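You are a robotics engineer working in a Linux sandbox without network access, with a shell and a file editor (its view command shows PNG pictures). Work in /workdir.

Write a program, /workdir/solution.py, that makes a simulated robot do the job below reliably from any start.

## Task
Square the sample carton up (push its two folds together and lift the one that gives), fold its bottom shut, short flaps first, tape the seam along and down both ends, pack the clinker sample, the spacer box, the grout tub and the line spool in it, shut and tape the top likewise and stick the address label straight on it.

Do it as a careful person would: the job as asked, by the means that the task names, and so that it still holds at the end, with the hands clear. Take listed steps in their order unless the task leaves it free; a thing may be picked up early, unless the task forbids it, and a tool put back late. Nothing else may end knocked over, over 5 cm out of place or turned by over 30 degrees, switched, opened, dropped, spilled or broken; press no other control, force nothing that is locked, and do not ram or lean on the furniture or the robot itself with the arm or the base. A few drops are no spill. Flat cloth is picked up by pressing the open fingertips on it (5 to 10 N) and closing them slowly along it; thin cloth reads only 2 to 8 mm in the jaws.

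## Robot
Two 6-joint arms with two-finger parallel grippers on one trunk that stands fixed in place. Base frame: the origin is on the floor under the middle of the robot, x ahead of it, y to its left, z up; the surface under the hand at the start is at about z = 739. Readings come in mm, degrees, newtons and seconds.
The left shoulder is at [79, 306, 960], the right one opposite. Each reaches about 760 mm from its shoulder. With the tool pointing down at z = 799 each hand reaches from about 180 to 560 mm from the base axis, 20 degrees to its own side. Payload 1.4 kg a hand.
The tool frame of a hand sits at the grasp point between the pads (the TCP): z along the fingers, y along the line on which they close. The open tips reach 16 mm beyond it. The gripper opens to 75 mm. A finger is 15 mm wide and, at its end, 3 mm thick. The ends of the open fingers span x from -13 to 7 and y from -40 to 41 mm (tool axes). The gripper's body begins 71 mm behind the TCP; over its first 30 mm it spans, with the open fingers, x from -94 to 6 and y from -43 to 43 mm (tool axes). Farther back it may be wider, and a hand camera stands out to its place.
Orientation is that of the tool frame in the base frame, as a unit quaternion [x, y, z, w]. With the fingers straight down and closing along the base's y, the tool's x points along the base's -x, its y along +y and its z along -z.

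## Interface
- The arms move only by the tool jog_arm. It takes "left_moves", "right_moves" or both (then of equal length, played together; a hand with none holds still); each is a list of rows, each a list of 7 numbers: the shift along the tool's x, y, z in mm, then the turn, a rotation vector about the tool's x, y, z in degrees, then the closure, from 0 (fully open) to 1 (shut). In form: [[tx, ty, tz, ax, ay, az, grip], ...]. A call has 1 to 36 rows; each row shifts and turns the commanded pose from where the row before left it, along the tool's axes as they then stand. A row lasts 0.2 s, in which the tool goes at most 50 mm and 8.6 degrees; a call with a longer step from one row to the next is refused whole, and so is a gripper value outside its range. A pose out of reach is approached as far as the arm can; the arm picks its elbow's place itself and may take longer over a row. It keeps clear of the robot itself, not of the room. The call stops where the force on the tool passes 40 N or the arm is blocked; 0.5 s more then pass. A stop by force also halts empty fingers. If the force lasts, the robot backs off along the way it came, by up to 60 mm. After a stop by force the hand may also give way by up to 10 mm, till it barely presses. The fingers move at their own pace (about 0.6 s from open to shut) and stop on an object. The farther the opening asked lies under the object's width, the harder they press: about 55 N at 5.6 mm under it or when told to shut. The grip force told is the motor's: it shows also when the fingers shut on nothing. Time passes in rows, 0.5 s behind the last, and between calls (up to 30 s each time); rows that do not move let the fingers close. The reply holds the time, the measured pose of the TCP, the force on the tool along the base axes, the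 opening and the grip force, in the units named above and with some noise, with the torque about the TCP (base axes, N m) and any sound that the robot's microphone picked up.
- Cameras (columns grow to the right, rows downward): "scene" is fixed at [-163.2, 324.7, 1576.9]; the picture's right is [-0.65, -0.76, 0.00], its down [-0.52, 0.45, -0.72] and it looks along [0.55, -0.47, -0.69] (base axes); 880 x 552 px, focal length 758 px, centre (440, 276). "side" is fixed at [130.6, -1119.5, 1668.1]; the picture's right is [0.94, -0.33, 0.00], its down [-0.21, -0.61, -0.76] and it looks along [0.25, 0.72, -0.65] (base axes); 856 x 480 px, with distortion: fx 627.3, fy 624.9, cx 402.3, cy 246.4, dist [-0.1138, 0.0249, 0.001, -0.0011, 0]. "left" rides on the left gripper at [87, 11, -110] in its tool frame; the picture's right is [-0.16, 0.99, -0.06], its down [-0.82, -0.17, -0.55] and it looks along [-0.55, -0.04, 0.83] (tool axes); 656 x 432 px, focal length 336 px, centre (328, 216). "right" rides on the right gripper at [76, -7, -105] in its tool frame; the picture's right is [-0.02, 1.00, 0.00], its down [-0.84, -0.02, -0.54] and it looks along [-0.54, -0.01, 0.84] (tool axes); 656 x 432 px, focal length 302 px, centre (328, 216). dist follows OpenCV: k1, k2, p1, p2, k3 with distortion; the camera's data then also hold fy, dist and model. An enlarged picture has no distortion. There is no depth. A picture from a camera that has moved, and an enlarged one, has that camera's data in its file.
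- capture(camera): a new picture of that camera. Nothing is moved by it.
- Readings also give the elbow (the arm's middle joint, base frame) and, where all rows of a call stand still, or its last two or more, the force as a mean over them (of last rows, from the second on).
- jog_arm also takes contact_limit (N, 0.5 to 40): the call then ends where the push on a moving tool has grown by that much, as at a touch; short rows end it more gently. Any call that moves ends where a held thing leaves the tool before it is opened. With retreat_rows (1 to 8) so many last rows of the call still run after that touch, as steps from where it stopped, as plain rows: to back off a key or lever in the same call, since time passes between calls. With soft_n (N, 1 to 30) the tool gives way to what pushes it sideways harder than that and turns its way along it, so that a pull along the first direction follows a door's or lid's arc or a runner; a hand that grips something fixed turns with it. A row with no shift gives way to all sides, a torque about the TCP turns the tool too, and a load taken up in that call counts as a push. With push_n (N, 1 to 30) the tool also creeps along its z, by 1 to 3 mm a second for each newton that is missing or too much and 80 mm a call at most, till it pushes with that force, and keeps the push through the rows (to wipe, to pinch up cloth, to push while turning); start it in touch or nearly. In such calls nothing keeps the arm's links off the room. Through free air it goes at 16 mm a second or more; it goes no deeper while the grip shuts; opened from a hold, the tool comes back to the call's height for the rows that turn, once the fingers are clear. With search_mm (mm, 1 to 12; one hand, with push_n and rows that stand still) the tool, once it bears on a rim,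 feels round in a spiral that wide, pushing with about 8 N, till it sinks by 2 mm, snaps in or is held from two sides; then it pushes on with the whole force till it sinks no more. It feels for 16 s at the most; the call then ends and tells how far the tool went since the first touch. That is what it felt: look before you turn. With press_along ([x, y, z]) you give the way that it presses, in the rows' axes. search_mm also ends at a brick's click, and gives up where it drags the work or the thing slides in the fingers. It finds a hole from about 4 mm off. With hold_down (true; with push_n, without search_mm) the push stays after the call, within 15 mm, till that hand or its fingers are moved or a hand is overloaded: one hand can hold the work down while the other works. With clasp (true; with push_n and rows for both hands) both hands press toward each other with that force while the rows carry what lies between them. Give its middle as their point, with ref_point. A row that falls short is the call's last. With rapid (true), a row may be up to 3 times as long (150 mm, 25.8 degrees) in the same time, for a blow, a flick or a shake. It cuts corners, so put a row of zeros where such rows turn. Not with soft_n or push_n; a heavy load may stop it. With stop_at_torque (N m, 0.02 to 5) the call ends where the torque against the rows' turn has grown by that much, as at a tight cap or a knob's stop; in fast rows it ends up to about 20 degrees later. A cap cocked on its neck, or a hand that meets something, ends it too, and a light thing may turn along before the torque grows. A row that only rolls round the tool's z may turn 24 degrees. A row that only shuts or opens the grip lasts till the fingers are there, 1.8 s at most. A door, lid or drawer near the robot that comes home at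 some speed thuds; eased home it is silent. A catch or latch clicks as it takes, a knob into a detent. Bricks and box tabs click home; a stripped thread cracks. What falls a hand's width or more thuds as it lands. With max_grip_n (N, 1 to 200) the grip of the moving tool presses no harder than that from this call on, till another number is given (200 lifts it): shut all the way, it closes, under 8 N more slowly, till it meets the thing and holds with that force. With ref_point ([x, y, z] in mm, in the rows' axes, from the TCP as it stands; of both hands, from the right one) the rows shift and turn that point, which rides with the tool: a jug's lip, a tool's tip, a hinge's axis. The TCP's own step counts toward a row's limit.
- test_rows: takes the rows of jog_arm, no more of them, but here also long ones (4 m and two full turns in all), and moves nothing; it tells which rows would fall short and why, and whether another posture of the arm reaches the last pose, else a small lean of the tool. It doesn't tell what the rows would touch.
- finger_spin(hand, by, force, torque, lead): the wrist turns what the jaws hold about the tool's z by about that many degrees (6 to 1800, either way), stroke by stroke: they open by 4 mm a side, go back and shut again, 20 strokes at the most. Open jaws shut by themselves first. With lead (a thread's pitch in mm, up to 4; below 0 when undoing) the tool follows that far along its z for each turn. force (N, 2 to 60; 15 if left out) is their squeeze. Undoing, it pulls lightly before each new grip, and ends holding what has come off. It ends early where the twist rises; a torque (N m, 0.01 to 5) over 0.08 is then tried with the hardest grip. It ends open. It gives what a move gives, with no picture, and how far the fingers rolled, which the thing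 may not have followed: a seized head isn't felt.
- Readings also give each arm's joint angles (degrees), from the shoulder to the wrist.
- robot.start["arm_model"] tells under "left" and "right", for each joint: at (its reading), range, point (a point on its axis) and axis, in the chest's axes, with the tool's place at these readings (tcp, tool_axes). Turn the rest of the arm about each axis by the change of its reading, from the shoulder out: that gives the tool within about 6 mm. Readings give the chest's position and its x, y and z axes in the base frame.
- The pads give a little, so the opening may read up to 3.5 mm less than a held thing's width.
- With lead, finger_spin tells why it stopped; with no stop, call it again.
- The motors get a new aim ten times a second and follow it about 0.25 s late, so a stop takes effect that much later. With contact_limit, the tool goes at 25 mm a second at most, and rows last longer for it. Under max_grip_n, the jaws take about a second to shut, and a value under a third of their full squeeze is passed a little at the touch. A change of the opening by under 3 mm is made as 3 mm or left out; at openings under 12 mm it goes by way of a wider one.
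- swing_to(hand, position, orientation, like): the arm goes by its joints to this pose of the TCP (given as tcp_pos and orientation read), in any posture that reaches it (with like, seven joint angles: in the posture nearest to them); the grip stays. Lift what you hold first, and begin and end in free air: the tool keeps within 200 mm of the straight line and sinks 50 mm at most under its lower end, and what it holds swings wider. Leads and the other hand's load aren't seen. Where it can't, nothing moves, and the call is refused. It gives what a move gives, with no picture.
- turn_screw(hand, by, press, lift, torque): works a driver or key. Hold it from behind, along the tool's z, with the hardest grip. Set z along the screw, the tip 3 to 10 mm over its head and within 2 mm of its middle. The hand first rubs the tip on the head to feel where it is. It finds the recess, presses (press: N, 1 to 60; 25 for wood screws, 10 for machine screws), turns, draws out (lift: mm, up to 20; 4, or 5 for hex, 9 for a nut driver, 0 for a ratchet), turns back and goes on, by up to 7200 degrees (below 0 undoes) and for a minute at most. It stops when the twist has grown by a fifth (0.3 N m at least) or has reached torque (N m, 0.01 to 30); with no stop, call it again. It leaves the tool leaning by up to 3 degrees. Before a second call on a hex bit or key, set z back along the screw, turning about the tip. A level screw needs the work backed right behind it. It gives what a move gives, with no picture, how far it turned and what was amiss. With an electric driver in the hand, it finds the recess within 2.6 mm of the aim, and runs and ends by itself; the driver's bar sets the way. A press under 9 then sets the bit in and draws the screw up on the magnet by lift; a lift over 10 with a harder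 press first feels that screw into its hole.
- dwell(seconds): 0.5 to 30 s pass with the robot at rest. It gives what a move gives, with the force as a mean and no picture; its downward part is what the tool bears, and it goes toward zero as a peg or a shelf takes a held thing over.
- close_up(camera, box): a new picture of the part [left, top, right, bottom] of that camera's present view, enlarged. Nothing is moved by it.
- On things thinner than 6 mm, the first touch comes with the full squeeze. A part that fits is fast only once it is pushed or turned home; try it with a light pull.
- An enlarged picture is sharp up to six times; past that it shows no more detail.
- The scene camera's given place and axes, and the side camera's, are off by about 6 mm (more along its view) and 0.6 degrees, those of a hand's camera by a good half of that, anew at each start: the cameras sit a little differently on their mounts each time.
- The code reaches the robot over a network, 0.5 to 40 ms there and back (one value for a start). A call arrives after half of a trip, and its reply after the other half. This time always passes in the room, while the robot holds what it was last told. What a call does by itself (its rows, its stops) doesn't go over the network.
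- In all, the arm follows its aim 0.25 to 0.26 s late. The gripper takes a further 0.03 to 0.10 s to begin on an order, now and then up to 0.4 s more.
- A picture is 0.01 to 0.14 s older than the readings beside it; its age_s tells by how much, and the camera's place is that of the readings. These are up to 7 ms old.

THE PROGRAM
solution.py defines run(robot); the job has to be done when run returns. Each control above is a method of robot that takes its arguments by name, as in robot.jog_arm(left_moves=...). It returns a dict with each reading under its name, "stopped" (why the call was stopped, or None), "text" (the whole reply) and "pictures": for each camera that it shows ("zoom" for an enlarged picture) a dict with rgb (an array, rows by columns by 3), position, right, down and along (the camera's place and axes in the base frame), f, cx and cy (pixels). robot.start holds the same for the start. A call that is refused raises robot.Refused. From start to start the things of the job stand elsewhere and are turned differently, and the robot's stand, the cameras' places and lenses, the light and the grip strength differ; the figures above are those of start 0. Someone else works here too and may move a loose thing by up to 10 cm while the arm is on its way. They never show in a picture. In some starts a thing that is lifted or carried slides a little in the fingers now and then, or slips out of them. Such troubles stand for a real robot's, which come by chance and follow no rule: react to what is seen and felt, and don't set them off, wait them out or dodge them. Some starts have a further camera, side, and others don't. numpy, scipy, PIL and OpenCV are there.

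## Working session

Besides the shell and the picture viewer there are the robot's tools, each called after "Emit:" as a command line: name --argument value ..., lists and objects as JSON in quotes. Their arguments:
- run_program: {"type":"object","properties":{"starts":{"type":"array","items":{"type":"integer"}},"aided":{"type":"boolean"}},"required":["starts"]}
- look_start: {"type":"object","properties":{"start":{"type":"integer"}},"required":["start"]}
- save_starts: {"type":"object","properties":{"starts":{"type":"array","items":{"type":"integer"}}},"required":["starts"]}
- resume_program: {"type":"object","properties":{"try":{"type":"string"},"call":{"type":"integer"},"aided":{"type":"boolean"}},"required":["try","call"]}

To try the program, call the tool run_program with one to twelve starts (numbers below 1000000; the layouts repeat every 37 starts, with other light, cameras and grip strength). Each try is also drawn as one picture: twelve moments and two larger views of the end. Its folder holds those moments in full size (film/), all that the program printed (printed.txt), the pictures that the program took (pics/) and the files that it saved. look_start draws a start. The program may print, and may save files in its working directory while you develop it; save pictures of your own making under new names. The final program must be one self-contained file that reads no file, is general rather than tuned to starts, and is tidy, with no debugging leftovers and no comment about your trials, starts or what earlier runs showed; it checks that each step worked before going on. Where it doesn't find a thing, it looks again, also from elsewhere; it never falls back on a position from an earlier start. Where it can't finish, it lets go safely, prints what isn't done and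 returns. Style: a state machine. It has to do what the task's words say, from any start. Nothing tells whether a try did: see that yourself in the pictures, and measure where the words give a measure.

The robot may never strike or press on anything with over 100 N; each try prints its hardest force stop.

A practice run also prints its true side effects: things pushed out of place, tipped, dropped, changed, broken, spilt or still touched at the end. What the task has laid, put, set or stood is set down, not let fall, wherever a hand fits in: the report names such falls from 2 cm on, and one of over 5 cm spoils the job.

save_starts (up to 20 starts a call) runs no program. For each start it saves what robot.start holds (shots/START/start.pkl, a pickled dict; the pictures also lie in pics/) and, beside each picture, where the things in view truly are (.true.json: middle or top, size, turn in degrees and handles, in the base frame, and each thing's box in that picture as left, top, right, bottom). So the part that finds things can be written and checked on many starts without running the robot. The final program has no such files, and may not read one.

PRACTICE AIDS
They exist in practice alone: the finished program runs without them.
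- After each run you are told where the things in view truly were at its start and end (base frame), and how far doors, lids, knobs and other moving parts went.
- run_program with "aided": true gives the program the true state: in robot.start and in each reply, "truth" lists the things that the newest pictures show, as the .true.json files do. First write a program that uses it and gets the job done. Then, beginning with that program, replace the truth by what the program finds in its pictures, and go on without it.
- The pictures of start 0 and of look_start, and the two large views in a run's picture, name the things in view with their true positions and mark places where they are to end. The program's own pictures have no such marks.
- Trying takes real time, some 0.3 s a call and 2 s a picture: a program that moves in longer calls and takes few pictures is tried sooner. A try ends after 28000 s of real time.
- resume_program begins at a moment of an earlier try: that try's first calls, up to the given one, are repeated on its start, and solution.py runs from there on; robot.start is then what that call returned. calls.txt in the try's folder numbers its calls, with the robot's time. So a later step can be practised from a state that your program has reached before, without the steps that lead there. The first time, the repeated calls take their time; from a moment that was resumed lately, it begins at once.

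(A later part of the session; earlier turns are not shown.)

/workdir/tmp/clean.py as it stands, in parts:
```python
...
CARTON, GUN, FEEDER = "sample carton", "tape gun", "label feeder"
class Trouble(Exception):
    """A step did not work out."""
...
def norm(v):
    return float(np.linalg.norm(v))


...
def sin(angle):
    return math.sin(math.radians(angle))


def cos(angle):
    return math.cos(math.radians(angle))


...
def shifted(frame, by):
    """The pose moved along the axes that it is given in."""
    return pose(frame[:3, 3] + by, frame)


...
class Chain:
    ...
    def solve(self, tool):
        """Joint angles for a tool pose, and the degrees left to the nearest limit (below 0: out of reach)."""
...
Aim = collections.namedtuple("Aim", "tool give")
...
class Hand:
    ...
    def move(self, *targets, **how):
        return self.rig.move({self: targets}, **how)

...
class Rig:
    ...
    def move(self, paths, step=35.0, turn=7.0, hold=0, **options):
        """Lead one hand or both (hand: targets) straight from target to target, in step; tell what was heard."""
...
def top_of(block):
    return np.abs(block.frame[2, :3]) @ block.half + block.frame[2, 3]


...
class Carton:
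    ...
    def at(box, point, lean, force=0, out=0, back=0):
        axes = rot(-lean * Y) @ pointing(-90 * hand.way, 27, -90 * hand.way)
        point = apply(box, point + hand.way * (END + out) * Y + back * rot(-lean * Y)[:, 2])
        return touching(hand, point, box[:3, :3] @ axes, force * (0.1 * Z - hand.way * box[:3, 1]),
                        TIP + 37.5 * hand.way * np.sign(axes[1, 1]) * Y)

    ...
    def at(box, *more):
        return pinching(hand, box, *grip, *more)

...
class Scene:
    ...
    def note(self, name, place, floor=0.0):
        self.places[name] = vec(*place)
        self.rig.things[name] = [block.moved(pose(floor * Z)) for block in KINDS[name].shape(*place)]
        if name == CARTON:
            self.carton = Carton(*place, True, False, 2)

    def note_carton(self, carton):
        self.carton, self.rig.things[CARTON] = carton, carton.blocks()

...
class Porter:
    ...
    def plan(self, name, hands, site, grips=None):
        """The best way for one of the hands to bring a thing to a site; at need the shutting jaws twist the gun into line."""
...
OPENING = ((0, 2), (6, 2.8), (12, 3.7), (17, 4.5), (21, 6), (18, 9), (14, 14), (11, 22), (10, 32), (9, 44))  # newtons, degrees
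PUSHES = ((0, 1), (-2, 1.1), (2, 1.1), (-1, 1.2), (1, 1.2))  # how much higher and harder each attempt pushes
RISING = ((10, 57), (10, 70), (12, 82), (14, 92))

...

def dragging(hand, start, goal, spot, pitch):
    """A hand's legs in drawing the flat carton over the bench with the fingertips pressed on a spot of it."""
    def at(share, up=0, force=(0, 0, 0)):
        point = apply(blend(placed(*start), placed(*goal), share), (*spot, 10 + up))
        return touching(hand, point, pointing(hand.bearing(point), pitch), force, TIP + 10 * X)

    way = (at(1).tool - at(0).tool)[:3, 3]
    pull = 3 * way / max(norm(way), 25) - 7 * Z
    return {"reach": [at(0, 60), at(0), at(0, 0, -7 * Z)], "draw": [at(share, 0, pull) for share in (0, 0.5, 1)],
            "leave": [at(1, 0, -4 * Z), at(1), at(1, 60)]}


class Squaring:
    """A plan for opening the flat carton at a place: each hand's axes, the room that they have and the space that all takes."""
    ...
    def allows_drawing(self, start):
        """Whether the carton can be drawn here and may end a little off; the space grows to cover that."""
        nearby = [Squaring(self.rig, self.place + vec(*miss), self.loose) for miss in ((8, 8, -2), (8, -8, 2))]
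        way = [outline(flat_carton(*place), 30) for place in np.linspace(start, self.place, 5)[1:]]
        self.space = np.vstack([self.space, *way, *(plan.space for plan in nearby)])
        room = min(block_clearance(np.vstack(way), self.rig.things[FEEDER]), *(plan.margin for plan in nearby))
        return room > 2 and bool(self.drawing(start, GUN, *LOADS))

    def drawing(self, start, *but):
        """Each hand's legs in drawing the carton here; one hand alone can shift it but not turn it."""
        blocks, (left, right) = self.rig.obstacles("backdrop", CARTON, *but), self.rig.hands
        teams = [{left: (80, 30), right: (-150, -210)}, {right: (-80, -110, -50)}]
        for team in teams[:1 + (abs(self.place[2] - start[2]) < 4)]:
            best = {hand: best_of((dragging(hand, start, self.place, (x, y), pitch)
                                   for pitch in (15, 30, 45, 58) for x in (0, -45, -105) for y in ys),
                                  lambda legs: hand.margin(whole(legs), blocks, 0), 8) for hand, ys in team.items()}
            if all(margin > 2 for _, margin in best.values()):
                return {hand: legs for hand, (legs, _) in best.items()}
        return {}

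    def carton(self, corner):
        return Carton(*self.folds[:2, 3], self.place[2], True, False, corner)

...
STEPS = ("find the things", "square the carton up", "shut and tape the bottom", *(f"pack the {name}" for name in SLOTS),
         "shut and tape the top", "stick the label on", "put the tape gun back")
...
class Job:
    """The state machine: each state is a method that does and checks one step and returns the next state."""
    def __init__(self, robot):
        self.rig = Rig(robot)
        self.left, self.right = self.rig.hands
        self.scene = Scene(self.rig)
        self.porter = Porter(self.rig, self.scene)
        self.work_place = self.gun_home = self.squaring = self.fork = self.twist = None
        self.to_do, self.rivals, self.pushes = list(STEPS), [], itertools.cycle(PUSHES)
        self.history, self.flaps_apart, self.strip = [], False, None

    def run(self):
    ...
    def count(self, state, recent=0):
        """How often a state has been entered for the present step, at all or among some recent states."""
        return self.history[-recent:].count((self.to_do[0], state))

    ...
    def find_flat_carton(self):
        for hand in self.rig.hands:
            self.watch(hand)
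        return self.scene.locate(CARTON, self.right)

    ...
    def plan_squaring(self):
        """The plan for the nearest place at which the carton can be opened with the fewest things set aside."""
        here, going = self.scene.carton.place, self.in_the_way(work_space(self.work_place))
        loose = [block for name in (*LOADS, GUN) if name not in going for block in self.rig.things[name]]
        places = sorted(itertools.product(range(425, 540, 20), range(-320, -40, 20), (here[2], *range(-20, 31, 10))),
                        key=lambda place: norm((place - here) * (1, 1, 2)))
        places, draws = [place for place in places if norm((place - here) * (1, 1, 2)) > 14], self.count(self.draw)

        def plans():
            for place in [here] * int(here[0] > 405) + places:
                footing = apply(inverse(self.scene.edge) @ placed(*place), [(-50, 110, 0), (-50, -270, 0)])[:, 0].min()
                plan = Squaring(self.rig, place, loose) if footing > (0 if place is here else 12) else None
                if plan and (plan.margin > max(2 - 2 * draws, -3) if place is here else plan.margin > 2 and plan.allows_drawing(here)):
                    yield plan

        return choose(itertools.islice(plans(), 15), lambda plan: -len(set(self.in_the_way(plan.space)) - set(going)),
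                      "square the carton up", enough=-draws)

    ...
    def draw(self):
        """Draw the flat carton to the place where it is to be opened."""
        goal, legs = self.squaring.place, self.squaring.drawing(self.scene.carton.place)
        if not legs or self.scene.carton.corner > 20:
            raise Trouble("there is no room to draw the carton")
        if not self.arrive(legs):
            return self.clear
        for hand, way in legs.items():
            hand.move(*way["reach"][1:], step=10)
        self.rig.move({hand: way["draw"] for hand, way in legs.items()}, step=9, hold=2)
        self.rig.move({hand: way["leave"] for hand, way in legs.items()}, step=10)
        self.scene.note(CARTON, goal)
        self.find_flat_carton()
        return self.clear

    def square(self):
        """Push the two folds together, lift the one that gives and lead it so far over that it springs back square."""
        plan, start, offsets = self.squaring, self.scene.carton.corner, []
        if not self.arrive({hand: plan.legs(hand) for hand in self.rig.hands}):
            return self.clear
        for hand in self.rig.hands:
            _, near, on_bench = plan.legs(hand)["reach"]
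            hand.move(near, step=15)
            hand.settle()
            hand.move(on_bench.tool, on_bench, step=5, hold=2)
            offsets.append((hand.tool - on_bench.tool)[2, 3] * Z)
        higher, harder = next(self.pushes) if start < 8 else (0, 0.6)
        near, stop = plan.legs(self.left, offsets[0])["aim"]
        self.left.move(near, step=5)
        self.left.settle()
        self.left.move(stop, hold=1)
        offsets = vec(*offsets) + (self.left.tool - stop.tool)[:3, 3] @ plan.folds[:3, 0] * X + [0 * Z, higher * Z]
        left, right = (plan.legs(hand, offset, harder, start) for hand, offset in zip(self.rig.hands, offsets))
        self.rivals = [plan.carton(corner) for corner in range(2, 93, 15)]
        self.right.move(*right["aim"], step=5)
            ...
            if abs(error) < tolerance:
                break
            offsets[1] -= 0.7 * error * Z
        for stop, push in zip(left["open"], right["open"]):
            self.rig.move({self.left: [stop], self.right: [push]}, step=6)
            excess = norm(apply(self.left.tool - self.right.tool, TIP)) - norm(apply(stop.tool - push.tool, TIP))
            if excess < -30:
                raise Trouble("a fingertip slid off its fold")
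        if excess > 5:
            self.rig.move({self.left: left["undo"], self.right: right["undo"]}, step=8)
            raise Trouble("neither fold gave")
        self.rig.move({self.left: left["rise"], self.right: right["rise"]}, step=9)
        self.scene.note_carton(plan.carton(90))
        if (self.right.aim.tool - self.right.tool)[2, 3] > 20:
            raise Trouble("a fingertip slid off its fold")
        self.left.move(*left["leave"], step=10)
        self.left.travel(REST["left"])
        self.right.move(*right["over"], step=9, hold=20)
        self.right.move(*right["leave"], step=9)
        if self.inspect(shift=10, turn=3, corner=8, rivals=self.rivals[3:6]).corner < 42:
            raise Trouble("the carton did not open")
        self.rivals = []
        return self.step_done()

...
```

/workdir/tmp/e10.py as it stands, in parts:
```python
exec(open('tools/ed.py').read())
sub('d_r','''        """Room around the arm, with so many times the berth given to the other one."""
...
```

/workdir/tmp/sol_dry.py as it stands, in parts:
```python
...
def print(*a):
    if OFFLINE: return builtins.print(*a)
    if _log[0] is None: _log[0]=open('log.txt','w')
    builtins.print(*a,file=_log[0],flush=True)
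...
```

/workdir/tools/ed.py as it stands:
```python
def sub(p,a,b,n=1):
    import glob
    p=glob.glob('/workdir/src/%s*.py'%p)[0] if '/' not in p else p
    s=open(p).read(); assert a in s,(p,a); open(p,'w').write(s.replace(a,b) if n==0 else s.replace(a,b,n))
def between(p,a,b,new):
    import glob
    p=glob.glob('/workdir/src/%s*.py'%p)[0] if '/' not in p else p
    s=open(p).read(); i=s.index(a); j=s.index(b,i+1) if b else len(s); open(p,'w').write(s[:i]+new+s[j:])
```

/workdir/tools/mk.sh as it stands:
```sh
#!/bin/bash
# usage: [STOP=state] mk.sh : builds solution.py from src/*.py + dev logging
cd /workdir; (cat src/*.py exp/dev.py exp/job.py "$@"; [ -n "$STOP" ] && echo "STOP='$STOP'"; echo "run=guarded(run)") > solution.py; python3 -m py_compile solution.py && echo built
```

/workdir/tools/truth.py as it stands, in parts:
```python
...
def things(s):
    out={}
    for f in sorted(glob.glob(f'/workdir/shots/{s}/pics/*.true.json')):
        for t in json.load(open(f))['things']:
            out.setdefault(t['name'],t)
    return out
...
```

```bash
cd /workdir; python3 - <<'EOF'
import glob,re,numpy as np
out=[]
for f in sorted(glob.glob('runs/0[89]*/log.txt'))+glob.glob('runs/112*/log.txt'):
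    if int(f[5:8])<86: continue
    t=open(f).read()
    for m in re.finditer(r'span \S+ d\S+ \S+ \S+ \S+ \S+ W(\d+) .*? R\((\S+) (\S+) (\S+)\)f.*\n(.*)',t):
        th=np.radians(int(m[1])); x,y=float(m[2]),float(m[3])
        d=np.array([x-80*np.sin(th),y+110+80*np.cos(th)])
        out.append('%s:%s %.0f/%.0f%s'%(f[5:8]+'/'+f[14:-8],m[1],d@(-np.cos(th),-np.sin(th)),d@(np.sin(th),-np.cos(th)),'!!' if 'trouble' in m[5] else ''))
print(len(out),'  '.join(out))
EOF
```

```text
63 086/0:39 -2/-1  086/2:38 -0/-1  086/6:39 -5/-0  087/0:38 -3/-1  087/1:36 -5/-1  087/2:37 -4/-1  087/30:35 -4/-0  087/6:39 -4/-1  087/7:39 -1/-2  088/0:38 -3/-1  088/10:39 -2/-1  088/2:38 -4/-1  088/7:39 -3/-2  088/8:39 -3/-1  088/9:35 -5/-1  089/10:37 -3/-1  089/7:39 -2/-1  089/8:40 -2/-1  090/0:40 -3/-2  090/10:38 -2/-1  090/11:39 17/22  090/2:37 -4/-1  090/7:39 -2/-3  090/9:35 -4/-0  091/11:39 -3/-1  091/12:39 -2/-1  091/14:39 -3/-0  091/15:36 -3/-1  091/16:38 -4/-2  091/17:40 2/-2  091/18:40 -1/-1  091/19:41 1/-1  091/2:38 -3/0  091/20:38 -2/-2  091/21:39 -3/-1  091/7:39 -2/-1  092/22:38 4/-0  092/23:40 -0/-3  092/24:37 -5/-1  092/25:39 2/-1  092/26:39 -1/-2  092/27:40 -1/-3  092/28:39 -2/-1  092/29:38 -6/1  092/31:38 -3/0  092/32:39 -0/-3  092/33:39 -4/1  092/34:38 -2/-3  094/13:40 -2/0  094/15:37 -4/-3  094/22:37 5/-1  094/23:40 -1/-2  094/24:38 -2/-2  094/25:39 2/-0  094/25:42 2/0  094/29:37 -6/1  094/29:41 -1/0  094/30:36 -3/0  094/32:39 -1/-2  094/33:39 -5/-0  094/35:38 -3/-3  094/36:40 2/-3  112/284:40 2/-3
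```

```bash
cd /workdir && cat > tmp/e11.py <<'EOF'
exec(open('tools/ed.py').read())
sub('j_s','''PUSHES = ((0, 1), (-2, 1.1), (2, 1.1), (-1, 1.2), (1, 1.2))  # how much higher and harder each attempt pushes
''','''PUSHES = {"flat": ((0, 1), (-2, 1.1), (2, 1.1), (-1, 1.2), (1, 1.2)),  # how much higher and harder each attempt pushes
          "half open": ((2, 0.6), (0, 0.6), (3.5, 0.6), (-2, 0.6))}
''')
sub('j_s','def dragging(hand, start, goal, spot, pitch):','def dragging(hand, start, goal, spot, pitch, above):')
sub('j_s','{"reach": [at(0, 60), at(0),','{"reach": [at(0, above), at(0),')
sub('j_s','at(1), at(1, 60)]}','at(1), at(1, above)]}')
sub('j_s','''        teams = [{left: (80, 30), right: (-150, -210)}, {right: (-80, -110, -50)}]
''','''        teams = [{left: (80, 30), right: (-150, -210)}, {right: (-80, -110, -50)}]
        above = max(60, *(top_of(block) + 15 for block in self.rig.things[CARTON]))
''')
sub('j_s','(dragging(hand, start, self.place, (x, y), pitch)','(dragging(hand, start, self.place, (x, y), pitch, above)')
sub('k_j','''        self.to_do, self.rivals, self.pushes = list(STEPS), [], itertools.cycle(PUSHES)
        self.history, self.flaps_apart, self.strip = [], False, None
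''','''        self.pushes = {form: itertools.cycle(pushes) for form, pushes in PUSHES.items()}
        self.to_do, self.history, self.rivals = list(STEPS), [], []
        self.flaps_apart, self.strip = False, None
''')
sub('k_j','higher, harder = next(self.pushes) if start < 8 else (0, 0.6)','higher, harder = next(self.pushes["flat" if start < 8 else "half open"])')
sub('k_j','''        if excess > 5:
            self.rig.move({self.left: left["undo"], self.right: right["undo"]}, step=8)
            raise Trouble("neither fold gave")
        self.rig.move({self.left: left["rise"], self.right: right["rise"]}, step=9)
        self.scene.note_carton(plan.carton(90))
        if (self.right.aim.tool - self.right.tool)[2, 3] > 20:
            raise Trouble("a fingertip slid off its fold")
''','''        if excess <= 5:
            self.rig.move({self.left: left["rise"], self.right: right["rise"]}, step=9)
        if excess > 5 or (self.right.aim.tool - self.right.tool)[2, 3] > 20:
            self.rig.move({self.left: left["undo"], self.right: right["undo"]}, step=8)
            raise Trouble("neither fold gave" if excess > 5 else "the right fingertip slid down the wall")
        self.scene.note_carton(plan.carton(90))
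''')
sub('k_j','''        places, draws = [place for place in places if norm((place - here) * (1, 1, 2)) > 14], self.count(self.draw)
''','''        places, draws = [place for place in places if norm((place - here) * (1, 1, 2)) > 14], self.count(self.draw)
        draws += 3 * (self.scene.carton.corner >= 8)
''')
sub('k_j','''        goal, legs = self.squaring.place, self.squaring.drawing(self.scene.carton.place)
        if not legs or self.scene.carton.corner > 20:
''','''        carton, goal = self.scene.carton, self.squaring.place
        legs = self.squaring.drawing(carton.place)
        if not legs:
''')
sub('k_j','''        self.scene.note(CARTON, goal)
        self.find_flat_carton()
''','''        self.scene.note(CARTON, goal)
        if carton.corner >= 8:
            self.rivals = [self.squaring.carton(corner) for corner in (12, 22, 32)]
            return self.recover
        self.find_flat_carton()
''')
sub('k_j','"""Draw the flat carton to the place where it is to be opened."""','"""Draw the carton, pressed flat, to the place where it is to be opened."""')
EOF
python3 tmp/e11.py && cat > exp/slide.py <<'EOF'

# dev: make the right fingertip slide down the wall on the first rise; on odd layouts also force a draw of the half-open carton
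N=[0]; _fp=fold_push
def fold_push(hand,folds,axes,harder=1,start=2):
    L=_fp(hand,folds,axes,harder,start)
    if harder==1.001: L['rise']=L['rise'][:2]+[Aim(shifted(a.tool,folds[:3,0]*d-u*Z),a.give*g) for a,d,u,g in((L['rise'][1],9,4,0),(L['rise'][1],9,25,0),(L['rise'][3],6,20,1))]
    return L
PUSHES['flat']=((-3,1.001),(0,1),(-2,1.1))
def _ps(self,old=Job.plan_squaring):
    if self.scene.carton.corner>=8 and not N[0] and self.scene.places[FEEDER][1]<100:
        N[0]=1; here=self.scene.carton.place
        for d in((0,-30,0),(-20,-20,0),(20,-20,0),(0,-20,8),(0,20,0)):
            p=Squaring(self.rig,here+d,[])
            if p.margin>0 and p.allows_drawing(here): return p
    return old(self)
Job.plan_squaring=_ps
EOF
STOP=stand tools/mk.sh exp/slide.py
```

```text
built
```

Emit:
run_program --starts '[284,22,291]' --aided true

```text
start 284: the program ran to its end; ended at 595 s after 486 calls; force stops 0; side effects: none; picture: runs/116_start284/film.png
truly, at the start (base frame, mm): sample carton middle [423.0, -55.0, 737.0], turned -79.0 degrees; clinker sample middle [263.0, 152.0, 748.0], turned 60.0 degrees; sample carton inside top [379.0, -64.0, 819.0], turned -79.0 degrees; spacer box middle [350.0, 330.0, 753.0], turned 122.0 degrees; grout tub middle [431.0, 251.0, 755.0], turned 27.0 degrees; line spool middle [434.0, 102.0, 754.0], turned 155.0 degrees; address label middle [530.0, 189.0, 811.0], turned -85.0 degrees; sample carton left bottom flap middle [332.0, -42.0, 744.0], turned to 0.0 degrees (shut 90.0, open 0.0); sample carton front bottom flap middle [334.0, -73.0, 737.0], turned to 0.0 degrees (shut 90.0, open 0.0); label feeder middle [556.0, 191.0, 773.0], turned -85.0 degrees; sample carton left wall middle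 [417.0, -26.0, 744.0], turned to 2.0 degrees (shut 90.0, open 0.0); sample carton back bottom flap middle [364.0, -230.0, 747.0], turned to 0.0 degrees (shut 90.0, open 0.0); crayon pack middle [465.0, 399.0, 746.0], turned 24.0 degrees; sample carton right bottom flap middle [374.0, -258.0, 740.0], turned to -0.0 degrees (shut 90.0, open 0.0); sample carton back wall middle [454.0, -212.0, 747.0], turned to 178.0 degrees (shut 90.0, open 0.0); sample carton left top flap middle [503.0, -9.0, 744.0], turned to 0.0 degrees (shut 90.0, open 0.0)
truly, at the end (base frame, mm): sample carton middle [451.0, -59.0, 737.0], turned -86.0 degrees; clinker sample middle [263.0, 152.0, 748.0], turned 59.0 degrees; sample carton inside top [407.0, -62.0, 819.0], turned -86.0 degrees; spacer box middle [350.0, 330.0, 753.0], turned 122.0 degrees; grout tub middle [431.0, 251.0, 755.0], turned 27.0 degrees; line spool middle [279.0, 3.0, 754.0], turned 140.0 degrees; address label middle [530.0, 189.0, 811.0], turned -85.0 degrees; sample carton back bottom flap middle [360.0, -66.0, 901.0], turned to 0.1 degrees (shut 90.0, open 0.0); sample carton back wall middle [451.0, -60.0, 901.0], turned to 90.4 degrees (shut 90.0, open 0.0); sample carton right bottom flap middle [371.0, -176.0, 819.0], turned to 0.3 degrees (shut 90.0, open 0.0); sample carton right wall middle [458.0, -171.0, 819.0], turned to 89.6 degrees (shut 90.0, open 0.0); sample carton back top flap middle [543.0, -54.0, 901.0], turned to -0.7 degrees (shut 90.0, open 0.0); sample carton right top flap middle [545.0, -165.0, 819.0], turned to 0.5 degrees (shut 90.0, open 0.0); sample carton left bottom flap middle [357.0, 47.0, 819.0], turned to 0.2 degrees (shut 90.0, open 0.0); sample carton front bottom flap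 middle [360.0, -65.0, 738.0], turned to 0.8 degrees (shut 90.0, open 0.0); sample carton left wall middle [444.0, 52.0, 819.0], turned to 89.6 degrees (shut 90.0, open 0.0)
truly, parts that move: sample carton left bottom flap turns from 90 (shut) to 0 (open) degrees: 0 at the start, 0 to 0.2 on the way, 0.2 at the end; sample carton front bottom flap turns from 90 (shut) to 0 (open) degrees: 0 at the start, 0 to 0.8 on the way, 0.8 at the end; sample carton left wall turns from 90 (shut) to 0 (open) degrees: 2 at the start, 2 to 135 on the way, 89.6 at the end; sample carton back bottom flap turns from 90 (shut) to 0 (open) degrees: 0 at the start, 0 to 0.1 on the way, 0.1 at the end; sample carton right bottom flap turns from 90 (shut) to 0 (open) degrees: -0 at the start, -0 to 0.7 on the way, 0.3 at the end; sample carton back wall turns from 90 (shut) to 0 (open) degrees: 178 at the start, 45 to 178 on the way, 90.4 at the end; sample carton left top flap turns from 90 (shut) to 0 (open) degrees: 0 at the start, 0 to 0 on the way, -0 at the end; sample carton right wall turns from 90 (shut) to 0 (open) degrees: 2 at the start, 2 to 135 on the way, 89.6 at the end

start 22: the program ran to its end; ended at 405 s after 388 calls; force stops 0; side effects: none; picture: runs/116_start22/film.png
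truly, at the start (base frame, mm): sample carton middle [459.0, -255.0, 737.0], turned -131.0 degrees; clinker sample middle [288.0, 45.0, 747.0], turned 85.0 degrees; sample carton inside top [426.0, -225.0, 818.0], turned -131.0 degrees; spacer box middle [364.0, 7.0, 753.0], turned -84.0 degrees; grout tub middle [398.0, 148.0, 754.0], turned 155.0 degrees; line spool middle [261.0, 175.0, 752.0], turned -116.0 degrees; address label middle [494.0, 32.0, 810.0], turned -112.0 degrees; sample carton front bottom flap middle [390.0, -195.0, 737.0], turned to 0.0 degrees (shut 90.0, open 0.0); sample carton left bottom flap middle [413.0, -175.0, 743.0], turned to 0.0 degrees (shut 90.0, open 0.0); sample carton back bottom flap middle [285.0, -316.0, 746.0], turned to 0.0 degrees (shut 90.0, open 0.0); sample carton left wall middle [479.0, -232.0, 743.0], turned to 2.0 degrees (shut 90.0, open 0.0); sample carton right bottom flap middle [269.0, -341.0, 739.0], turned to -0.0 degrees (shut 90.0, open 0.0); sample carton back wall middle [354.0, -375.0, 746.0], turned to 178.0 degrees (shut 90.0, open 0.0); sample carton right wall middle [335.0, -398.0, 739.0], turned to 2.0 degrees (shut 90.0, open 0.0); sample carton left top flap middle [545.0, -289.0, 743.0], turned to 0.0 degrees (shut 90.0, open 0.0); sample carton front top flap middle [528.0, -315.0, 737.0], turned to 0.0 degrees (shut 90.0, open 0.0)
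truly, at the end (base frame, mm): sample carton middle [466.0, -263.0, 737.0], turned -110.0 degrees; clinker sample middle [288.0, 45.0, 747.0], turned 85.0 degrees; sample carton inside top [424.0, -248.0, 818.0], turned -110.0 degrees; spacer box middle [364.0, 7.0, 753.0], turned -84.0 degrees; grout tub middle [398.0, 148.0, 754.0], turned 155.0 degrees; line spool middle [261.0, 175.0, 752.0], turned -116.0 degrees; address label middle [494.0, 32.0, 810.0], turned -112.0 degrees; sample carton back bottom flap middle [380.0, -235.0, 900.0], turned to 0.0 degrees (shut 90.0, open 0.0); sample carton right bottom flap middle [346.0, -341.0, 818.0], turned to -0.0 degrees (shut 90.0, open 0.0); sample carton back wall middle [466.0, -266.0, 900.0], turned to 91.0 degrees (shut 90.0, open 0.0); sample carton right wall middle [429.0, -370.0, 818.0], turned to 89.0 degrees (shut 90.0, open 0.0); sample carton back top flap middle [552.0, -296.0, 900.0], turned to 0.0 degrees (shut 90.0, open 0.0); sample carton right top flap middle [511.0, -399.0, 818.0], turned to -0.0 degrees (shut 90.0, open 0.0); sample carton left bottom flap middle [421.0, -130.0, 819.0], turned to 0.3 degrees (shut 90.0, open 0.0); sample carton front bottom flap middle [380.0, -233.0, 737.0], turned to 0.0 degrees (shut 90.0, open 0.0); sample carton left wall middle [503.0, -159.0, 819.0], turned to 89.0 degrees (shut 90.0, open 0.0)
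truly, parts that move: sample carton front bottom flap turns from 90 (shut) to 0 (open) degrees: 0 at the start, 0 to 0 on the way, 0 at the end; sample carton left bottom flap turns from 90 (shut) to 0 (open) degrees: 0 at the start, 0 to 0.4 on the way, 0.3 at the end; sample carton back bottom flap turns from 90 (shut) to 0 (open) degrees: 0 at the start, 0 to 0 on the way, 0 at the end; sample carton left wall turns from 90 (shut) to 0 (open) degrees: 2 at the start, 2 to 135 on the way, 89 at the end; sample carton right bottom flap turns from 90 (shut) to 0 (open) degrees: -0 at the start, -0 to -0 on the way, -0 at the end; sample carton back wall turns from 90 (shut) to 0 (open) degrees: 178 at the start, 45 to 178 on the way, 91 at the end; sample carton right wall turns from 90 (shut) to 0 (open) degrees: 2 at the start, 2 to 135 on the way, 89 at the end; sample carton left top flap turns from 90 (shut) to 0 (open) degrees: 0 at the start, 0 to 0 on the way, 0 at the end

start 291: the program ran to its end; ended at 413 s after 362 calls; force stops 0; side effects: none; picture: runs/116_start291/film.png
truly, at the start (base frame, mm): sample carton middle [450.0, -191.0, 741.0], turned -96.0 degrees; clinker sample middle [369.0, 13.0, 752.0], turned -165.0 degrees; sample carton inside top [405.0, -186.0, 823.0], turned -96.0 degrees; spacer box middle [525.0, 123.0, 756.0], turned -16.0 degrees; grout tub middle [411.0, 122.0, 760.0], turned -85.0 degrees; line spool middle [313.0, 164.0, 759.0], turned 63.0 degrees; address label middle [553.0, 7.0, 815.0], turned -84.0 degrees; sample carton front bottom flap middle [359.0, -180.0, 741.0], turned to 0.0 degrees (shut 90.0, open 0.0); sample carton left bottom flap middle [366.0, -151.0, 748.0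], turned to 0.0 degrees (shut 90.0, open 0.0); sample carton back bottom flap middle [341.0, -339.0, 751.0], turned to 0.0 degrees (shut 90.0, open 0.0); sample carton left wall middle [453.0, -161.0, 748.0], turned to 2.0 degrees (shut 90.0, open 0.0); crayon pack middle [474.0, 253.0, 751.0], turned 0.0 degrees; sample carton right bottom flap middle [342.0, -370.0, 744.0], turned to -0.0 degrees (shut 90.0, open 0.0); sample carton back wall middle [432.0, -349.0, 751.0], turned to 178.0 degrees (shut 90.0, open 0.0); sample carton right wall middle [429.0, -380.0, 744.0], turned to 2.0 degrees (shut 90.0, open 0.0); label feeder middle [579.0, 10.0, 777.0], turned -84.0 degrees
truly, at the end (base frame, mm): sample carton middle [410.0, -205.0, 741.0], turned -93.0 degrees; clinker sample middle [369.0, 13.0, 752.0], turned -165.0 degrees; sample carton inside top [366.0, -202.0, 823.0], turned -93.0 degrees; spacer box middle [525.0, 123.0, 756.0], turned -16.0 degrees; grout tub middle [411.0, 122.0, 760.0], turned -85.0 degrees; line spool middle [313.0, 164.0, 759.0], turned 63.0 degrees; address label middle [553.0, 7.0, 815.0], turned -84.0 degrees; sample carton back bottom flap middle [319.0, -202.0, 905.0], turned to -0.4 degrees (shut 90.0, open 0.0); sample carton back wall middle [410.0, -207.0, 905.0], turned to 90.7 degrees (shut 90.0, open 0.0); sample carton right bottom flap middle [317.0, -314.0, 823.0], turned to -1.3 degrees (shut 90.0, open 0.0); sample carton right wall middle [404.0, -318.0, 823.0], turned to 89.3 degrees (shut 90.0, open 0.0); sample carton back top flap middle [502.0, -212.0, 906.0], turned to -1.2 degrees (shut 90.0, open 0.0); sample carton left bottom flap middle [329.0, -90.0, 823.0], turned to 1.3 degrees (shut 90.0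, open 0.0); sample carton right top flap middle [492.0, -322.0, 823.0], turned to -0.0 degrees (shut 90.0, open 0.0); sample carton front bottom flap middle [319.0, -200.0, 742.0], turned to 1.2 degrees (shut 90.0, open 0.0); sample carton left wall middle [417.0, -94.0, 823.0], turned to 89.3 degrees (shut 90.0, open 0.0)
truly, parts that move: sample carton front bottom flap turns from 90 (shut) to 0 (open) degrees: 0 at the start, 0 to 3.6 on the way, 1.2 at the end; sample carton left bottom flap turns from 90 (shut) to 0 (open) degrees: 0 at the start, 0 to 1.3 on the way, 1.3 at the end; sample carton back bottom flap turns from 90 (shut) to 0 (open) degrees: 0 at the start, -0.4 to 0 on the way, -0.4 at the end; sample carton left wall turns from 90 (shut) to 0 (open) degrees: 2 at the start, 2 to 135 on the way, 89.3 at the end; sample carton right bottom flap turns from 90 (shut) to 0 (open) degrees: -0 at the start, -1.4 to -0 on the way, -1.3 at the end; sample carton back wall turns from 90 (shut) to 0 (open) degrees: 178 at the start, 45 to 178 on the way, 90.7 at the end; sample carton right wall turns from 90 (shut) to 0 (open) degrees: 2 at the start, 2 to 135 on the way, 89.3 at the end; sample carton right top flap turns from 90 (shut) to 0 (open) degrees: -0 at the start, -0 to -0 on the way, -0 at the end
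```

```bash
cd /workdir && for s in 284 22 291; do echo == $s; sed -n '/SQUARE/,$p' runs/116_start$s/log.txt | grep -v "creep\|miss\|down 0" | cut -c1-140; done
```

```text
== 284
208 SQUARE
  273 span 0.1 d(48 28 0)(-1 0 0) W39 F 0 -0 ? 0 L(-54 171 3)f(4 6 0)w0.0 R(46 -171 -3)f(4 -9 -3)w0.0 
  287 over d(-56 -12 -33)(-18 -2 -10) W13 F 0 1 0 0 R(69 20 42)f(0 0 0)w0.0 
  301 track (420 -91 20) W90 (0 0 0 0) q0.23 | true d(-56 -12 -33)(-18 -2 -10) W13 F 0 1 0 0
  at square>inspect>follow
  303 trouble  
Trouble in trying to square the carton up: the carton is not as expected
303 RECOVER
  319 track (458 -35 -1) W13 (-4 1 -1 2) q0.34 | true d(6 23 2)(3 0 -10) W13 F 0 1 0 0
319 CLEAR
  328 find line spool (424 107 0) q0.37 err (0 0 0)
  359 find line spool (269 7 0) q0.63 err (0 0 0)
362 CLEAR
362 DRAW
  375 drawn (-6 -3 -4)(0 -1 1) d(-15 -15 5)(7 0 0) W2 F 0 0 ? 0 L(1 140 -11)f(6 2 -1)w0.0 R(6 -80 5)f(8 2 -3)w0.0 
377 RECOVER
  393 track (442 -49 6) W2 (2 2 -2 2) q0.57 | true d(0 0 0)(0 0 0) W2 F 0 0 0 0
  402 find sample carton (442 -49 6) q0.56 err (0 -1 0)
402 CLEAR
402 SQUARE
  461 span -6.0 d(50 25 -1)(-1 0 0) W41 F 0 0 0 0 L(-51 174 -5)f(0 6 1)w0.0 R(50 -167 1)f(4 -7 2)w0.0 
  473 over d(-20 50 -1)(-2 -1 -1) W135 F ? 0 0 0 R(57 -52 1)f(6 -3 0)w0.0 
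  487 track (440 -55 4) W90 (0 0 0 0) q0.52 | true d(0 1 -1)(0 0 0) W90 F 0 0 1 0
== 22
206 SQUARE
  267 span 14.2 d(47 20 -2)(-1 0 14) W2 F 0 -0 -0 0 L(0 186 -10)f(3 7 -1)w0.0 R(0 -187 -1)f(-1 -11 1)w0.0 
  at square
  271 trouble d(-1 10 0)(-1 0 0) W2 F 0 -0 ? ? L(72 209 -4)f(-1 0 -3)w0.0 R(70 -211 -9)f(-1 -1 0)w0.0 
Trouble in trying to square the carton up: neither fold gave
271 RECOVER
  287 track (446 -269 -19) W2 (1 2 1 0) q0.53 | true d(0 -1 0)(0 0 0) W2 F 0 -0 0 0
  296 find sample carton (446 -269 -19) q0.47 err (0 1 0)
296 CLEAR
296 SQUARE
  361 span -6.2 d(48 26 1)(-2 0 0) W40 F 0 -0 ? 0 L(-49 169 -8)f(2 7 1)w0.0 R(52 -169 -3)f(4 -6 1)w0.0 
  375 over d(-24 59 -1)(-1 0 0) W135 F ? -0 0 0 R(59 -55 -1)f(8 -1 1)w0.0 
  389 track (447 -262 -20) W89 (0 0 0 0) q0.49 | true d(-1 -1 -1)(0 0 0) W89 F 0 -0 0 0
== 291
170 SQUARE
  at square
  219 trouble d(0 12 13)(-5 0 0) W2 F 0 -0 0 ? L(50 125 -15)f(0 0 1)w0.0 R(0 -185 -10)f(0 -12 6)w0.0 
Trouble in trying to square the carton up: a fingertip slid off its fold
219 RECOVER
  237 track (424 -175 5) W2 (1 1 -2 1) q0.56 | true d(0 1 -1)(0 0 0) W2 F 0 -0 0 0
  246 find sample carton (424 -175 5) q0.52 err (424 -175 5)
246 CLEAR
246 DRAW
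  263 drawn (9 4 -4)(-26 -4 0) d(0 -4 -7)(2 0 0) W2 F 0 -0 ? 0 L(2 151 6)f(5 -1 -5)w0.0 R(5 -71 -11)f(11 0 7)w0.0 
  274 find sample carton (429 -182 9) q0.50 err (-2 -1 1)
  goal (425 -180 20)
274 CLEAR
274 SQUARE
  339 span -2.3 d(48 23 3)(-3 0 0) W39 F 0 -0 0 ? L(-50 173 -7)f(0 6 -1)w0.0 R(49 -170 -13)f(2 -8 -1)w0.0 
  349 over d(-20 36 8)(-11 -4 0) W135 F ? -1 4 -0 R(59 -50 -16)f(13 -7 -2)w0.0 
  363 track (415 -199 -3) W87 (0 0 0 0) q0.48 | true d(0 -2 0)(0 0 0) W89 F 1 -1 1 -0
```

```bash
cd /workdir; python3 - <<'EOF'
s=open('exp/slide.py').read()
s=s.replace("(L['rise'][3],6,20,1))]","(L['rise'][3],6,40,0))]").replace("PUSHES['flat']=((-3,1.001)","PUSHES['flat']=((0,1.001)")
s=s.replace("    return L\n","""    if harder==1.001:
        low=L['rise'][-1].tool; top=shifted(low,40*Z); L['rise'].append(Aim(top,hand.chain.solve(low)[0]-hand.chain.solve(top)[0]))
    return L
""")
open('exp/slide.py','w').write(s)
EOF
STOP=stand tools/mk.sh exp/slide.py; grep -E "^(2[01][0-9]|25[0-9]|26[0-5]) " runs/116_start291/trace.txt | sed 's/<genexpr><//; s/|.*//' | cut -c1-170
```

```text
built
201 square R(-1 -195 -9)e(-3 0 0)f(1 -1 -1)w0.0 d(0 1 -2)(0 0 0) W2 F 0 -0 ? 0  
203 square R(3 -194 -10)e(0 1 -1)f(-1 0 0)w0.0 d(0 1 -2)(0 0 0) W2 F 0 -0 ? 0  
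205 square R(-1 -194 -9)e(-2 1 0)f(0 -1 -1)w0.0 d(0 1 -2)(0 0 0) W2 F 0 -0 ? 0  
207 square R(1 -194 -10)e(-2 1 -1)f(-1 0 -1)w0.0 d(0 1 -2)(0 0 0) W2 F 0 -0 ? 0  
209 square L(-5 199 -10)e(1 0 0)f(2 2 0)w0.0 R(1 -191 -10)e(-1 -4 -1)f(-1 -1 -1)w0.0 d(0 1 -1)(0 0 0) W2 F 0 -0 ? 0  
212 square L(9 180 -13)e(14 -18 -3)f(0 1 1)w0.0 R(1 -185 -5)e(-3 2 4)f(-1 -8 1)w0.0 d(1 3 1)(-1 0 0) W2 F 0 -0 ? ?  
215 square L(50 135 -13)e(53 -60 -3)f(0 0 1)w0.0 R(0 -173 19)e(-7 13 26)f(0 -12 7)w0.0 d(0 12 13)(-5 0 0) W2 F 0 -0 0 ?  
250 travel R(66 -70 -9)e(0 1 0)f(-1 -1 0)w0.0 d(0 1 -1)(0 0 0) W2 F 0 -0 0 0  
257 draw L(2 154 -5)e(-4 2 0)f(7 0 0)w0.0 d(0 1 -1)(0 0 0) W2 F 0 ? 0 0  
259 draw R(7 -70 -9)e(1 1 0)f(8 -1 0)w0.0 d(0 1 -1)(0 0 0) W2 F 0 -0 ? 0  
261 draw L(2 147 5)e(-4 3 -9)f(5 -1 -5)w0.0 R(6 -74 -20)e(0 -2 26)f(11 0 7)w0.0 d(0 -4 -7)(2 0 0) W2 F 0 -0 ? 0  
264 draw L(63 147 12)e(-3 3 -2)f(-1 3 2)w0.0 R(63 -74 -46)e(-3 -2 2)f(0 0 -1)w0.0 d(0 -6 -10)(3 0 0) W2 F 0 ? 0 0  
```

Emit:
run_program --starts '[284,22]' --aided true

```text
start 284: the program ran to its end; ended at 667 s after 603 calls; force stops 0; side effects: none; picture: runs/117_start284/film.png
truly, at the start (base frame, mm): sample carton middle [423.0, -55.0, 737.0], turned -79.0 degrees; clinker sample middle [263.0, 152.0, 748.0], turned 60.0 degrees; sample carton inside top [379.0, -64.0, 819.0], turned -79.0 degrees; spacer box middle [350.0, 330.0, 753.0], turned 122.0 degrees; grout tub middle [431.0, 251.0, 755.0], turned 27.0 degrees; line spool middle [434.0, 102.0, 754.0], turned 155.0 degrees; address label middle [530.0, 189.0, 811.0], turned -85.0 degrees; sample carton left bottom flap middle [332.0, -42.0, 744.0], turned to 0.0 degrees (shut 90.0, open 0.0); sample carton front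 bottom flap middle [334.0, -73.0, 737.0], turned to 0.0 degrees (shut 90.0, open 0.0); label feeder middle [556.0, 191.0, 773.0], turned -85.0 degrees; sample carton left wall middle [417.0, -26.0, 744.0], turned to 2.0 degrees (shut 90.0, open 0.0); sample carton back bottom flap middle [364.0, -230.0, 747.0], turned to 0.0 degrees (shut 90.0, open 0.0); crayon pack middle [465.0, 399.0, 746.0], turned 24.0 degrees; sample carton right bottom flap middle [374.0, -258.0, 740.0], turned to -0.0 degrees (shut 90.0, open 0.0); sample carton back wall middle [454.0, -212.0, 747.0], turned to 178.0 degrees (shut 90.0, open 0.0); sample carton left top flap middle [503.0, -9.0, 744.0], turned to 0.0 degrees (shut 90.0, open 0.0)
truly, at the end (base frame, mm): sample carton middle [454.0, -62.0, 737.0], turned -63.0 degrees; clinker sample middle [263.0, 152.0, 748.0], turned 60.0 degrees; sample carton inside top [415.0, -82.0, 819.0], turned -63.0 degrees; spacer box middle [350.0, 330.0, 753.0], turned 122.0 degrees; grout tub middle [431.0, 251.0, 755.0], turned 27.0 degrees; line spool middle [399.0, 138.0, 754.0], turned -25.0 degrees; address label middle [530.0, 189.0, 811.0], turned -85.0 degrees; sample carton back bottom flap middle [374.0, -104.0, 901.0], turned to 0.1 degrees (shut 90.0, open 0.0); sample carton back wall middle [455.0, -63.0, 901.0], turned to 90.6 degrees (shut 90.0, open 0.0); sample carton right bottom flap middle [427.0, -202.0, 819.0], turned to -0.1 degrees (shut 90.0, open 0.0); sample carton right wall middle [505.0, -162.0, 819.0], turned to 89.4 degrees (shut 90.0, open 0.0); sample carton back top flap middle [536.0, -22.0, 902.0], turned to -1.3 degrees (shut 90.0, open 0.0); sample carton left bottom flap middle [326.0, -3.0, 819.0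], turned to 0.9 degrees (shut 90.0, open 0.0); sample carton front bottom flap middle [373.0, -103.0, 738.0], turned to 1.3 degrees (shut 90.0, open 0.0); sample carton left wall middle [404.0, 38.0, 819.0], turned to 89.4 degrees (shut 90.0, open 0.0); sample carton left top flap middle [483.0, 76.0, 819.0], turned to 1.3 degrees (shut 90.0, open 0.0)
truly, parts that move: sample carton left bottom flap turns from 90 (shut) to 0 (open) degrees: 0 at the start, 0 to 1.5 on the way, 0.9 at the end; sample carton front bottom flap turns from 90 (shut) to 0 (open) degrees: 0 at the start, 0 to 1.3 on the way, 1.3 at the end; sample carton left wall turns from 90 (shut) to 0 (open) degrees: 2 at the start, 2 to 135 on the way, 89.4 at the end; sample carton back bottom flap turns from 90 (shut) to 0 (open) degrees: 0 at the start, 0 to 0.1 on the way, 0.1 at the end; sample carton right bottom flap turns from 90 (shut) to 0 (open) degrees: -0 at the start, -0.1 to 0.6 on the way, -0.1 at the end; sample carton back wall turns from 90 (shut) to 0 (open) degrees: 178 at the start, 45 to 178 on the way, 90.6 at the end; sample carton left top flap turns from 90 (shut) to 0 (open) degrees: 0 at the start, 0 to 1.3 on the way, 1.3 at the end; sample carton right wall turns from 90 (shut) to 0 (open) degrees: 2 at the start, 2 to 135 on the way, 89.4 at the end

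start 22: the program ran to its end; ended at 584 s after 488 calls; force stops 0; side effects: none; picture: runs/117_start22/film.png
truly, at the start (base frame, mm): sample carton middle [459.0, -255.0, 737.0], turned -131.0 degrees; clinker sample middle [288.0, 45.0, 747.0], turned 85.0 degrees; sample carton inside top [426.0, -225.0, 818.0], turned -131.0 degrees; spacer box middle [364.0, 7.0, 753.0], turned -84.0 degrees; grout tub middle [398.0, 148.0, 754.0], turned 155.0 degrees; line spool middle [261.0, 175.0, 752.0], turned -116.0 degrees; address label middle [494.0, 32.0, 810.0], turned -112.0 degrees; sample carton front bottom flap middle [390.0, -195.0, 737.0], turned to 0.0 degrees (shut 90.0, open 0.0); sample carton left bottom flap middle [413.0, -175.0, 743.0], turned to 0.0 degrees (shut 90.0, open 0.0); sample carton back bottom flap middle [285.0, -316.0, 746.0], turned to 0.0 degrees (shut 90.0, open 0.0); sample carton left wall middle [479.0, -232.0, 743.0], turned to 2.0 degrees (shut 90.0, open 0.0); sample carton right bottom flap middle [269.0, -341.0, 739.0], turned to -0.0 degrees (shut 90.0, open 0.0); sample carton back wall middle [354.0, -375.0, 746.0], turned to 178.0 degrees (shut 90.0, open 0.0); sample carton right wall middle [335.0, -398.0, 739.0], turned to 2.0 degrees (shut 90.0, open 0.0); sample carton left top flap middle [545.0, -289.0, 743.0], turned to 0.0 degrees (shut 90.0, open 0.0); sample carton front top flap middle [528.0, -315.0, 737.0], turned to 0.0 degrees (shut 90.0, open 0.0)
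truly, at the end (base frame, mm): sample carton middle [481.0, -239.0, 737.0], turned -81.0 degrees; clinker sample middle [288.0, 45.0, 747.0], turned 85.0 degrees; sample carton inside top [437.0, -246.0, 818.0], turned -81.0 degrees; spacer box middle [270.0, -87.0, 753.0], turned -90.0 degrees; grout tub middle [398.0, 148.0, 754.0], turned 155.0 degrees; line spool middle [261.0, 175.0, 752.0], turned -116.0 degrees; address label middle [494.0, 32.0, 810.0], turned -112.0 degrees; sample carton back bottom flap middle [391.0, -255.0, 900.0], turned to -0.0 degrees (shut 90.0, open 0.0); sample carton back wall middle [481.0, -242.0, 900.0], turned to 91.1 degrees (shut 90.0, open 0.0); sample carton right bottom flap middle [411.0, -364.0, 818.0], turned to -0.2 degrees (shut 90.0, open 0.0); sample carton right wall middle [498.0, -351.0, 818.0], turned to 88.9 degrees (shut 90.0, open 0.0); sample carton left bottom flap middle [378.0, -143.0, 819.0], turned to 0.3 degrees (shut 90.0, open 0.0); sample carton back top flap middle [572.0, -228.0, 901.0], turned to -1.3 degrees (shut 90.0, open 0.0); sample carton front bottom flap middle [391.0, -252.0, 737.0], turned to 1.3 degrees (shut 90.0, open 0.0); sample carton left wall middle [464.0, -130.0, 819.0], turned to 88.9 degrees (shut 90.0, open 0.0); sample carton right top flap middle [584.0, -338.0, 818.0], turned to 0.3 degrees (shut 90.0, open 0.0)
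truly, parts that move: sample carton front bottom flap turns from 90 (shut) to 0 (open) degrees: 0 at the start, 0 to 1.8 on the way, 1.3 at the end; sample carton left bottom flap turns from 90 (shut) to 0 (open) degrees: 0 at the start, 0 to 0.4 on the way, 0.3 at the end; sample carton back bottom flap turns from 90 (shut) to 0 (open) degrees: 0 at the start, 0 to 0 on the way, -0 at the end; sample carton left wall turns from 90 (shut) to 0 (open) degrees: 2 at the start, 2 to 135 on the way, 88.9 at the end; sample carton right bottom flap turns from 90 (shut) to 0 (open) degrees: -0 at the start, -0.2 to 0.5 on the way, -0.2 at the end; sample carton back wall turns from 90 (shut) to 0 (open) degrees: 178 at the start, 45 to 178 on the way, 91.1 at the end; sample carton right wall turns from 90 (shut) to 0 (open) degrees: 2 at the start, 2 to 135 on the way, 88.9 at the end; sample carton left top flap turns from 90 (shut) to 0 (open) degrees: 0 at the start, 0 to 0 on the way, -0 at the end
```

```bash
cd /workdir && for s in 284 22; do echo == $s; sed -n '/SQUARE/,$p' runs/117_start$s/log.txt | grep -v "creep\|miss\|down 0" | cut -c1-140; done
```

```text
== 284
206 SQUARE
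  269 span -1.9 d(49 23 -1)(-1 0 0) W40 F 0 -0 ? 0 L(-54 170 5)f(6 7 0)w0.0 R(49 -169 -2)f(3 -8 1)w0.0 
  283 over d(-57 -36 -28)(-2 0 0) W16 F 0 1 0 0 R(74 41 35)f(0 0 0)w0.0 
  297 track (421 -91 20) W90 (0 0 0 0) q0.27 | true d(-57 -36 -28)(-2 0 0) W16 F 0 1 0 0
  at square>inspect>follow
  299 trouble  
Trouble in trying to square the carton up: the carton is not as expected
299 RECOVER
  315 track (435 -43 18) W16 (0 0 0 1) q0.57 | true d(0 0 -1)(0 0 0) W16 F 0 1 0 0
315 CLEAR
  324 find line spool (423 105 0) q0.65 err (0 0 0)
  351 find line spool (389 143 0) q0.61 err (0 2 0)
354 CLEAR
  363 find tape gun (474 -450 38) q0.60 err (0 4 -1)
  390 find tape gun (460 -482 37) q0.62 err (-1 3 0)
390 CLEAR
390 DRAW
  403 drawn (-5 -9 -3)(4 -2 1) d(-20 -22 -22)(14 0 0) W2 F 0 0 0 0 L(2 147 1)f(6 2 0)w0.0 R(7 -76 -8)f(6 2 3)w0.0 
405 RECOVER
  421 track (444 -63 32) W2 (1 2 -2 2) q0.59 | true d(0 1 0)(0 0 0) W2 F 0 0 0 0
  430 find sample carton (443 -63 32) q0.56 err (-1 -2 0)
430 CLEAR
430 SQUARE
  495 span -9.1 d(53 31 -3)(-2 0 0) W43 F 0 0 0 0 L(-58 167 5)f(4 7 0)w0.0 R(51 -167 -3)f(6 -8 -1)w0.0 
  at square
  503 trouble d(33 15 -2)(-2 0 0) W27 F 1 0 ? 0 L(39 209 11)f(-2 0 -1)w0.0 R(41 -209 -13)f(0 0 -1)w0.0 
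Trouble in trying to square the carton up: the right fingertip slid down the wall
503 RECOVER
  519 track (443 -56 30) W27 (2 1 0 0) q0.56 | true d(0 0 -1)(0 0 0) W27 F 1 0 0 0
519 CLEAR
519 SQUARE
  578 span -5.2 d(19 20 -1)(-1 0 0) W43 F 1 0 ? 0 L(-59 169 5)f(9 8 0)w0.0 R(56 -167 -8)f(3 -6 -2)w0.0 
  590 over d(-23 48 -4)(-3 0 0) W135 F ? -0 1 0 R(60 -52 2)f(10 -4 0)w0.0 
  604 track (444 -57 27) W89 (0 0 0 0) q0.47 | true d(0 -1 0)(0 0 0) W89 F 1 -0 1 0
== 22
206 SQUARE
  269 span -4.2 d(47 25 -1)(-1 0 0) W39 F 0 -0 ? 0 L(-48 169 -7)f(0 5 -4)w0.0 R(52 -171 -1)f(0 -7 -2)w0.0 
  283 over d(-65 -5 -1)(-1 0 0) W11 F 0 0 0 -0 R(85 7 4)f(0 0 1)w0.0 
  297 track (443 -274 -18) W90 (0 0 0 0) q0.22 | true d(-65 -5 -2)(-1 0 0) W11 F 0 0 0 -0
  at square>inspect>follow
  299 trouble d(-65 -5 -2)(-1 0 0) W11 F 0 0 0 -0 
Trouble in trying to square the carton up: the carton is not as expected
299 RECOVER
  315 track (468 -204 -19) W11 (1 0 -3 1) q0.53 | true d(0 0 0)(0 0 0) W11 F 0 0 0 -0
315 CLEAR
  324 find spacer box (347 9 96) q0.56 err (0 1 0)
  351 find spacer box (253 -86 89) q0.60 err (1 0 0)
356 CLEAR
356 DRAW
  371 drawn (-11 -6 -4)(1 1 1) d(-14 -24 -45)(31 0 0) W2 F 0 0 0 -0 L(4 148 47)f(6 4 0)w0.0 R(8 -76 -8)f(5 3 3)w0.0 
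373 RECOVER
  389 track (460 -238 12) W2 (1 -1 -1 1) q0.59 | true d(-1 0 0)(0 0 0) W2 F 0 0 0 -0
  398 find sample carton (460 -238 12) q0.57 err (-1 0 1)
398 CLEAR
398 SQUARE
  465 span -5.0 d(48 28 -2)(-1 0 0) W40 F 0 0 ? -0 L(-53 169 6)f(8 9 2)w0.0 R(54 -170 -3)f(4 -9 -4)w0.0 
  475 over d(-23 48 -4)(-4 -2 0) W135 F ? -0 2 -0 R(61 -53 -1)f(10 -5 1)w0.0 
  489 track (462 -238 8) W89 (0 0 0 0) q0.54 | true d(-1 0 0)(0 0 0) W89 F 0 -0 1 -0
```

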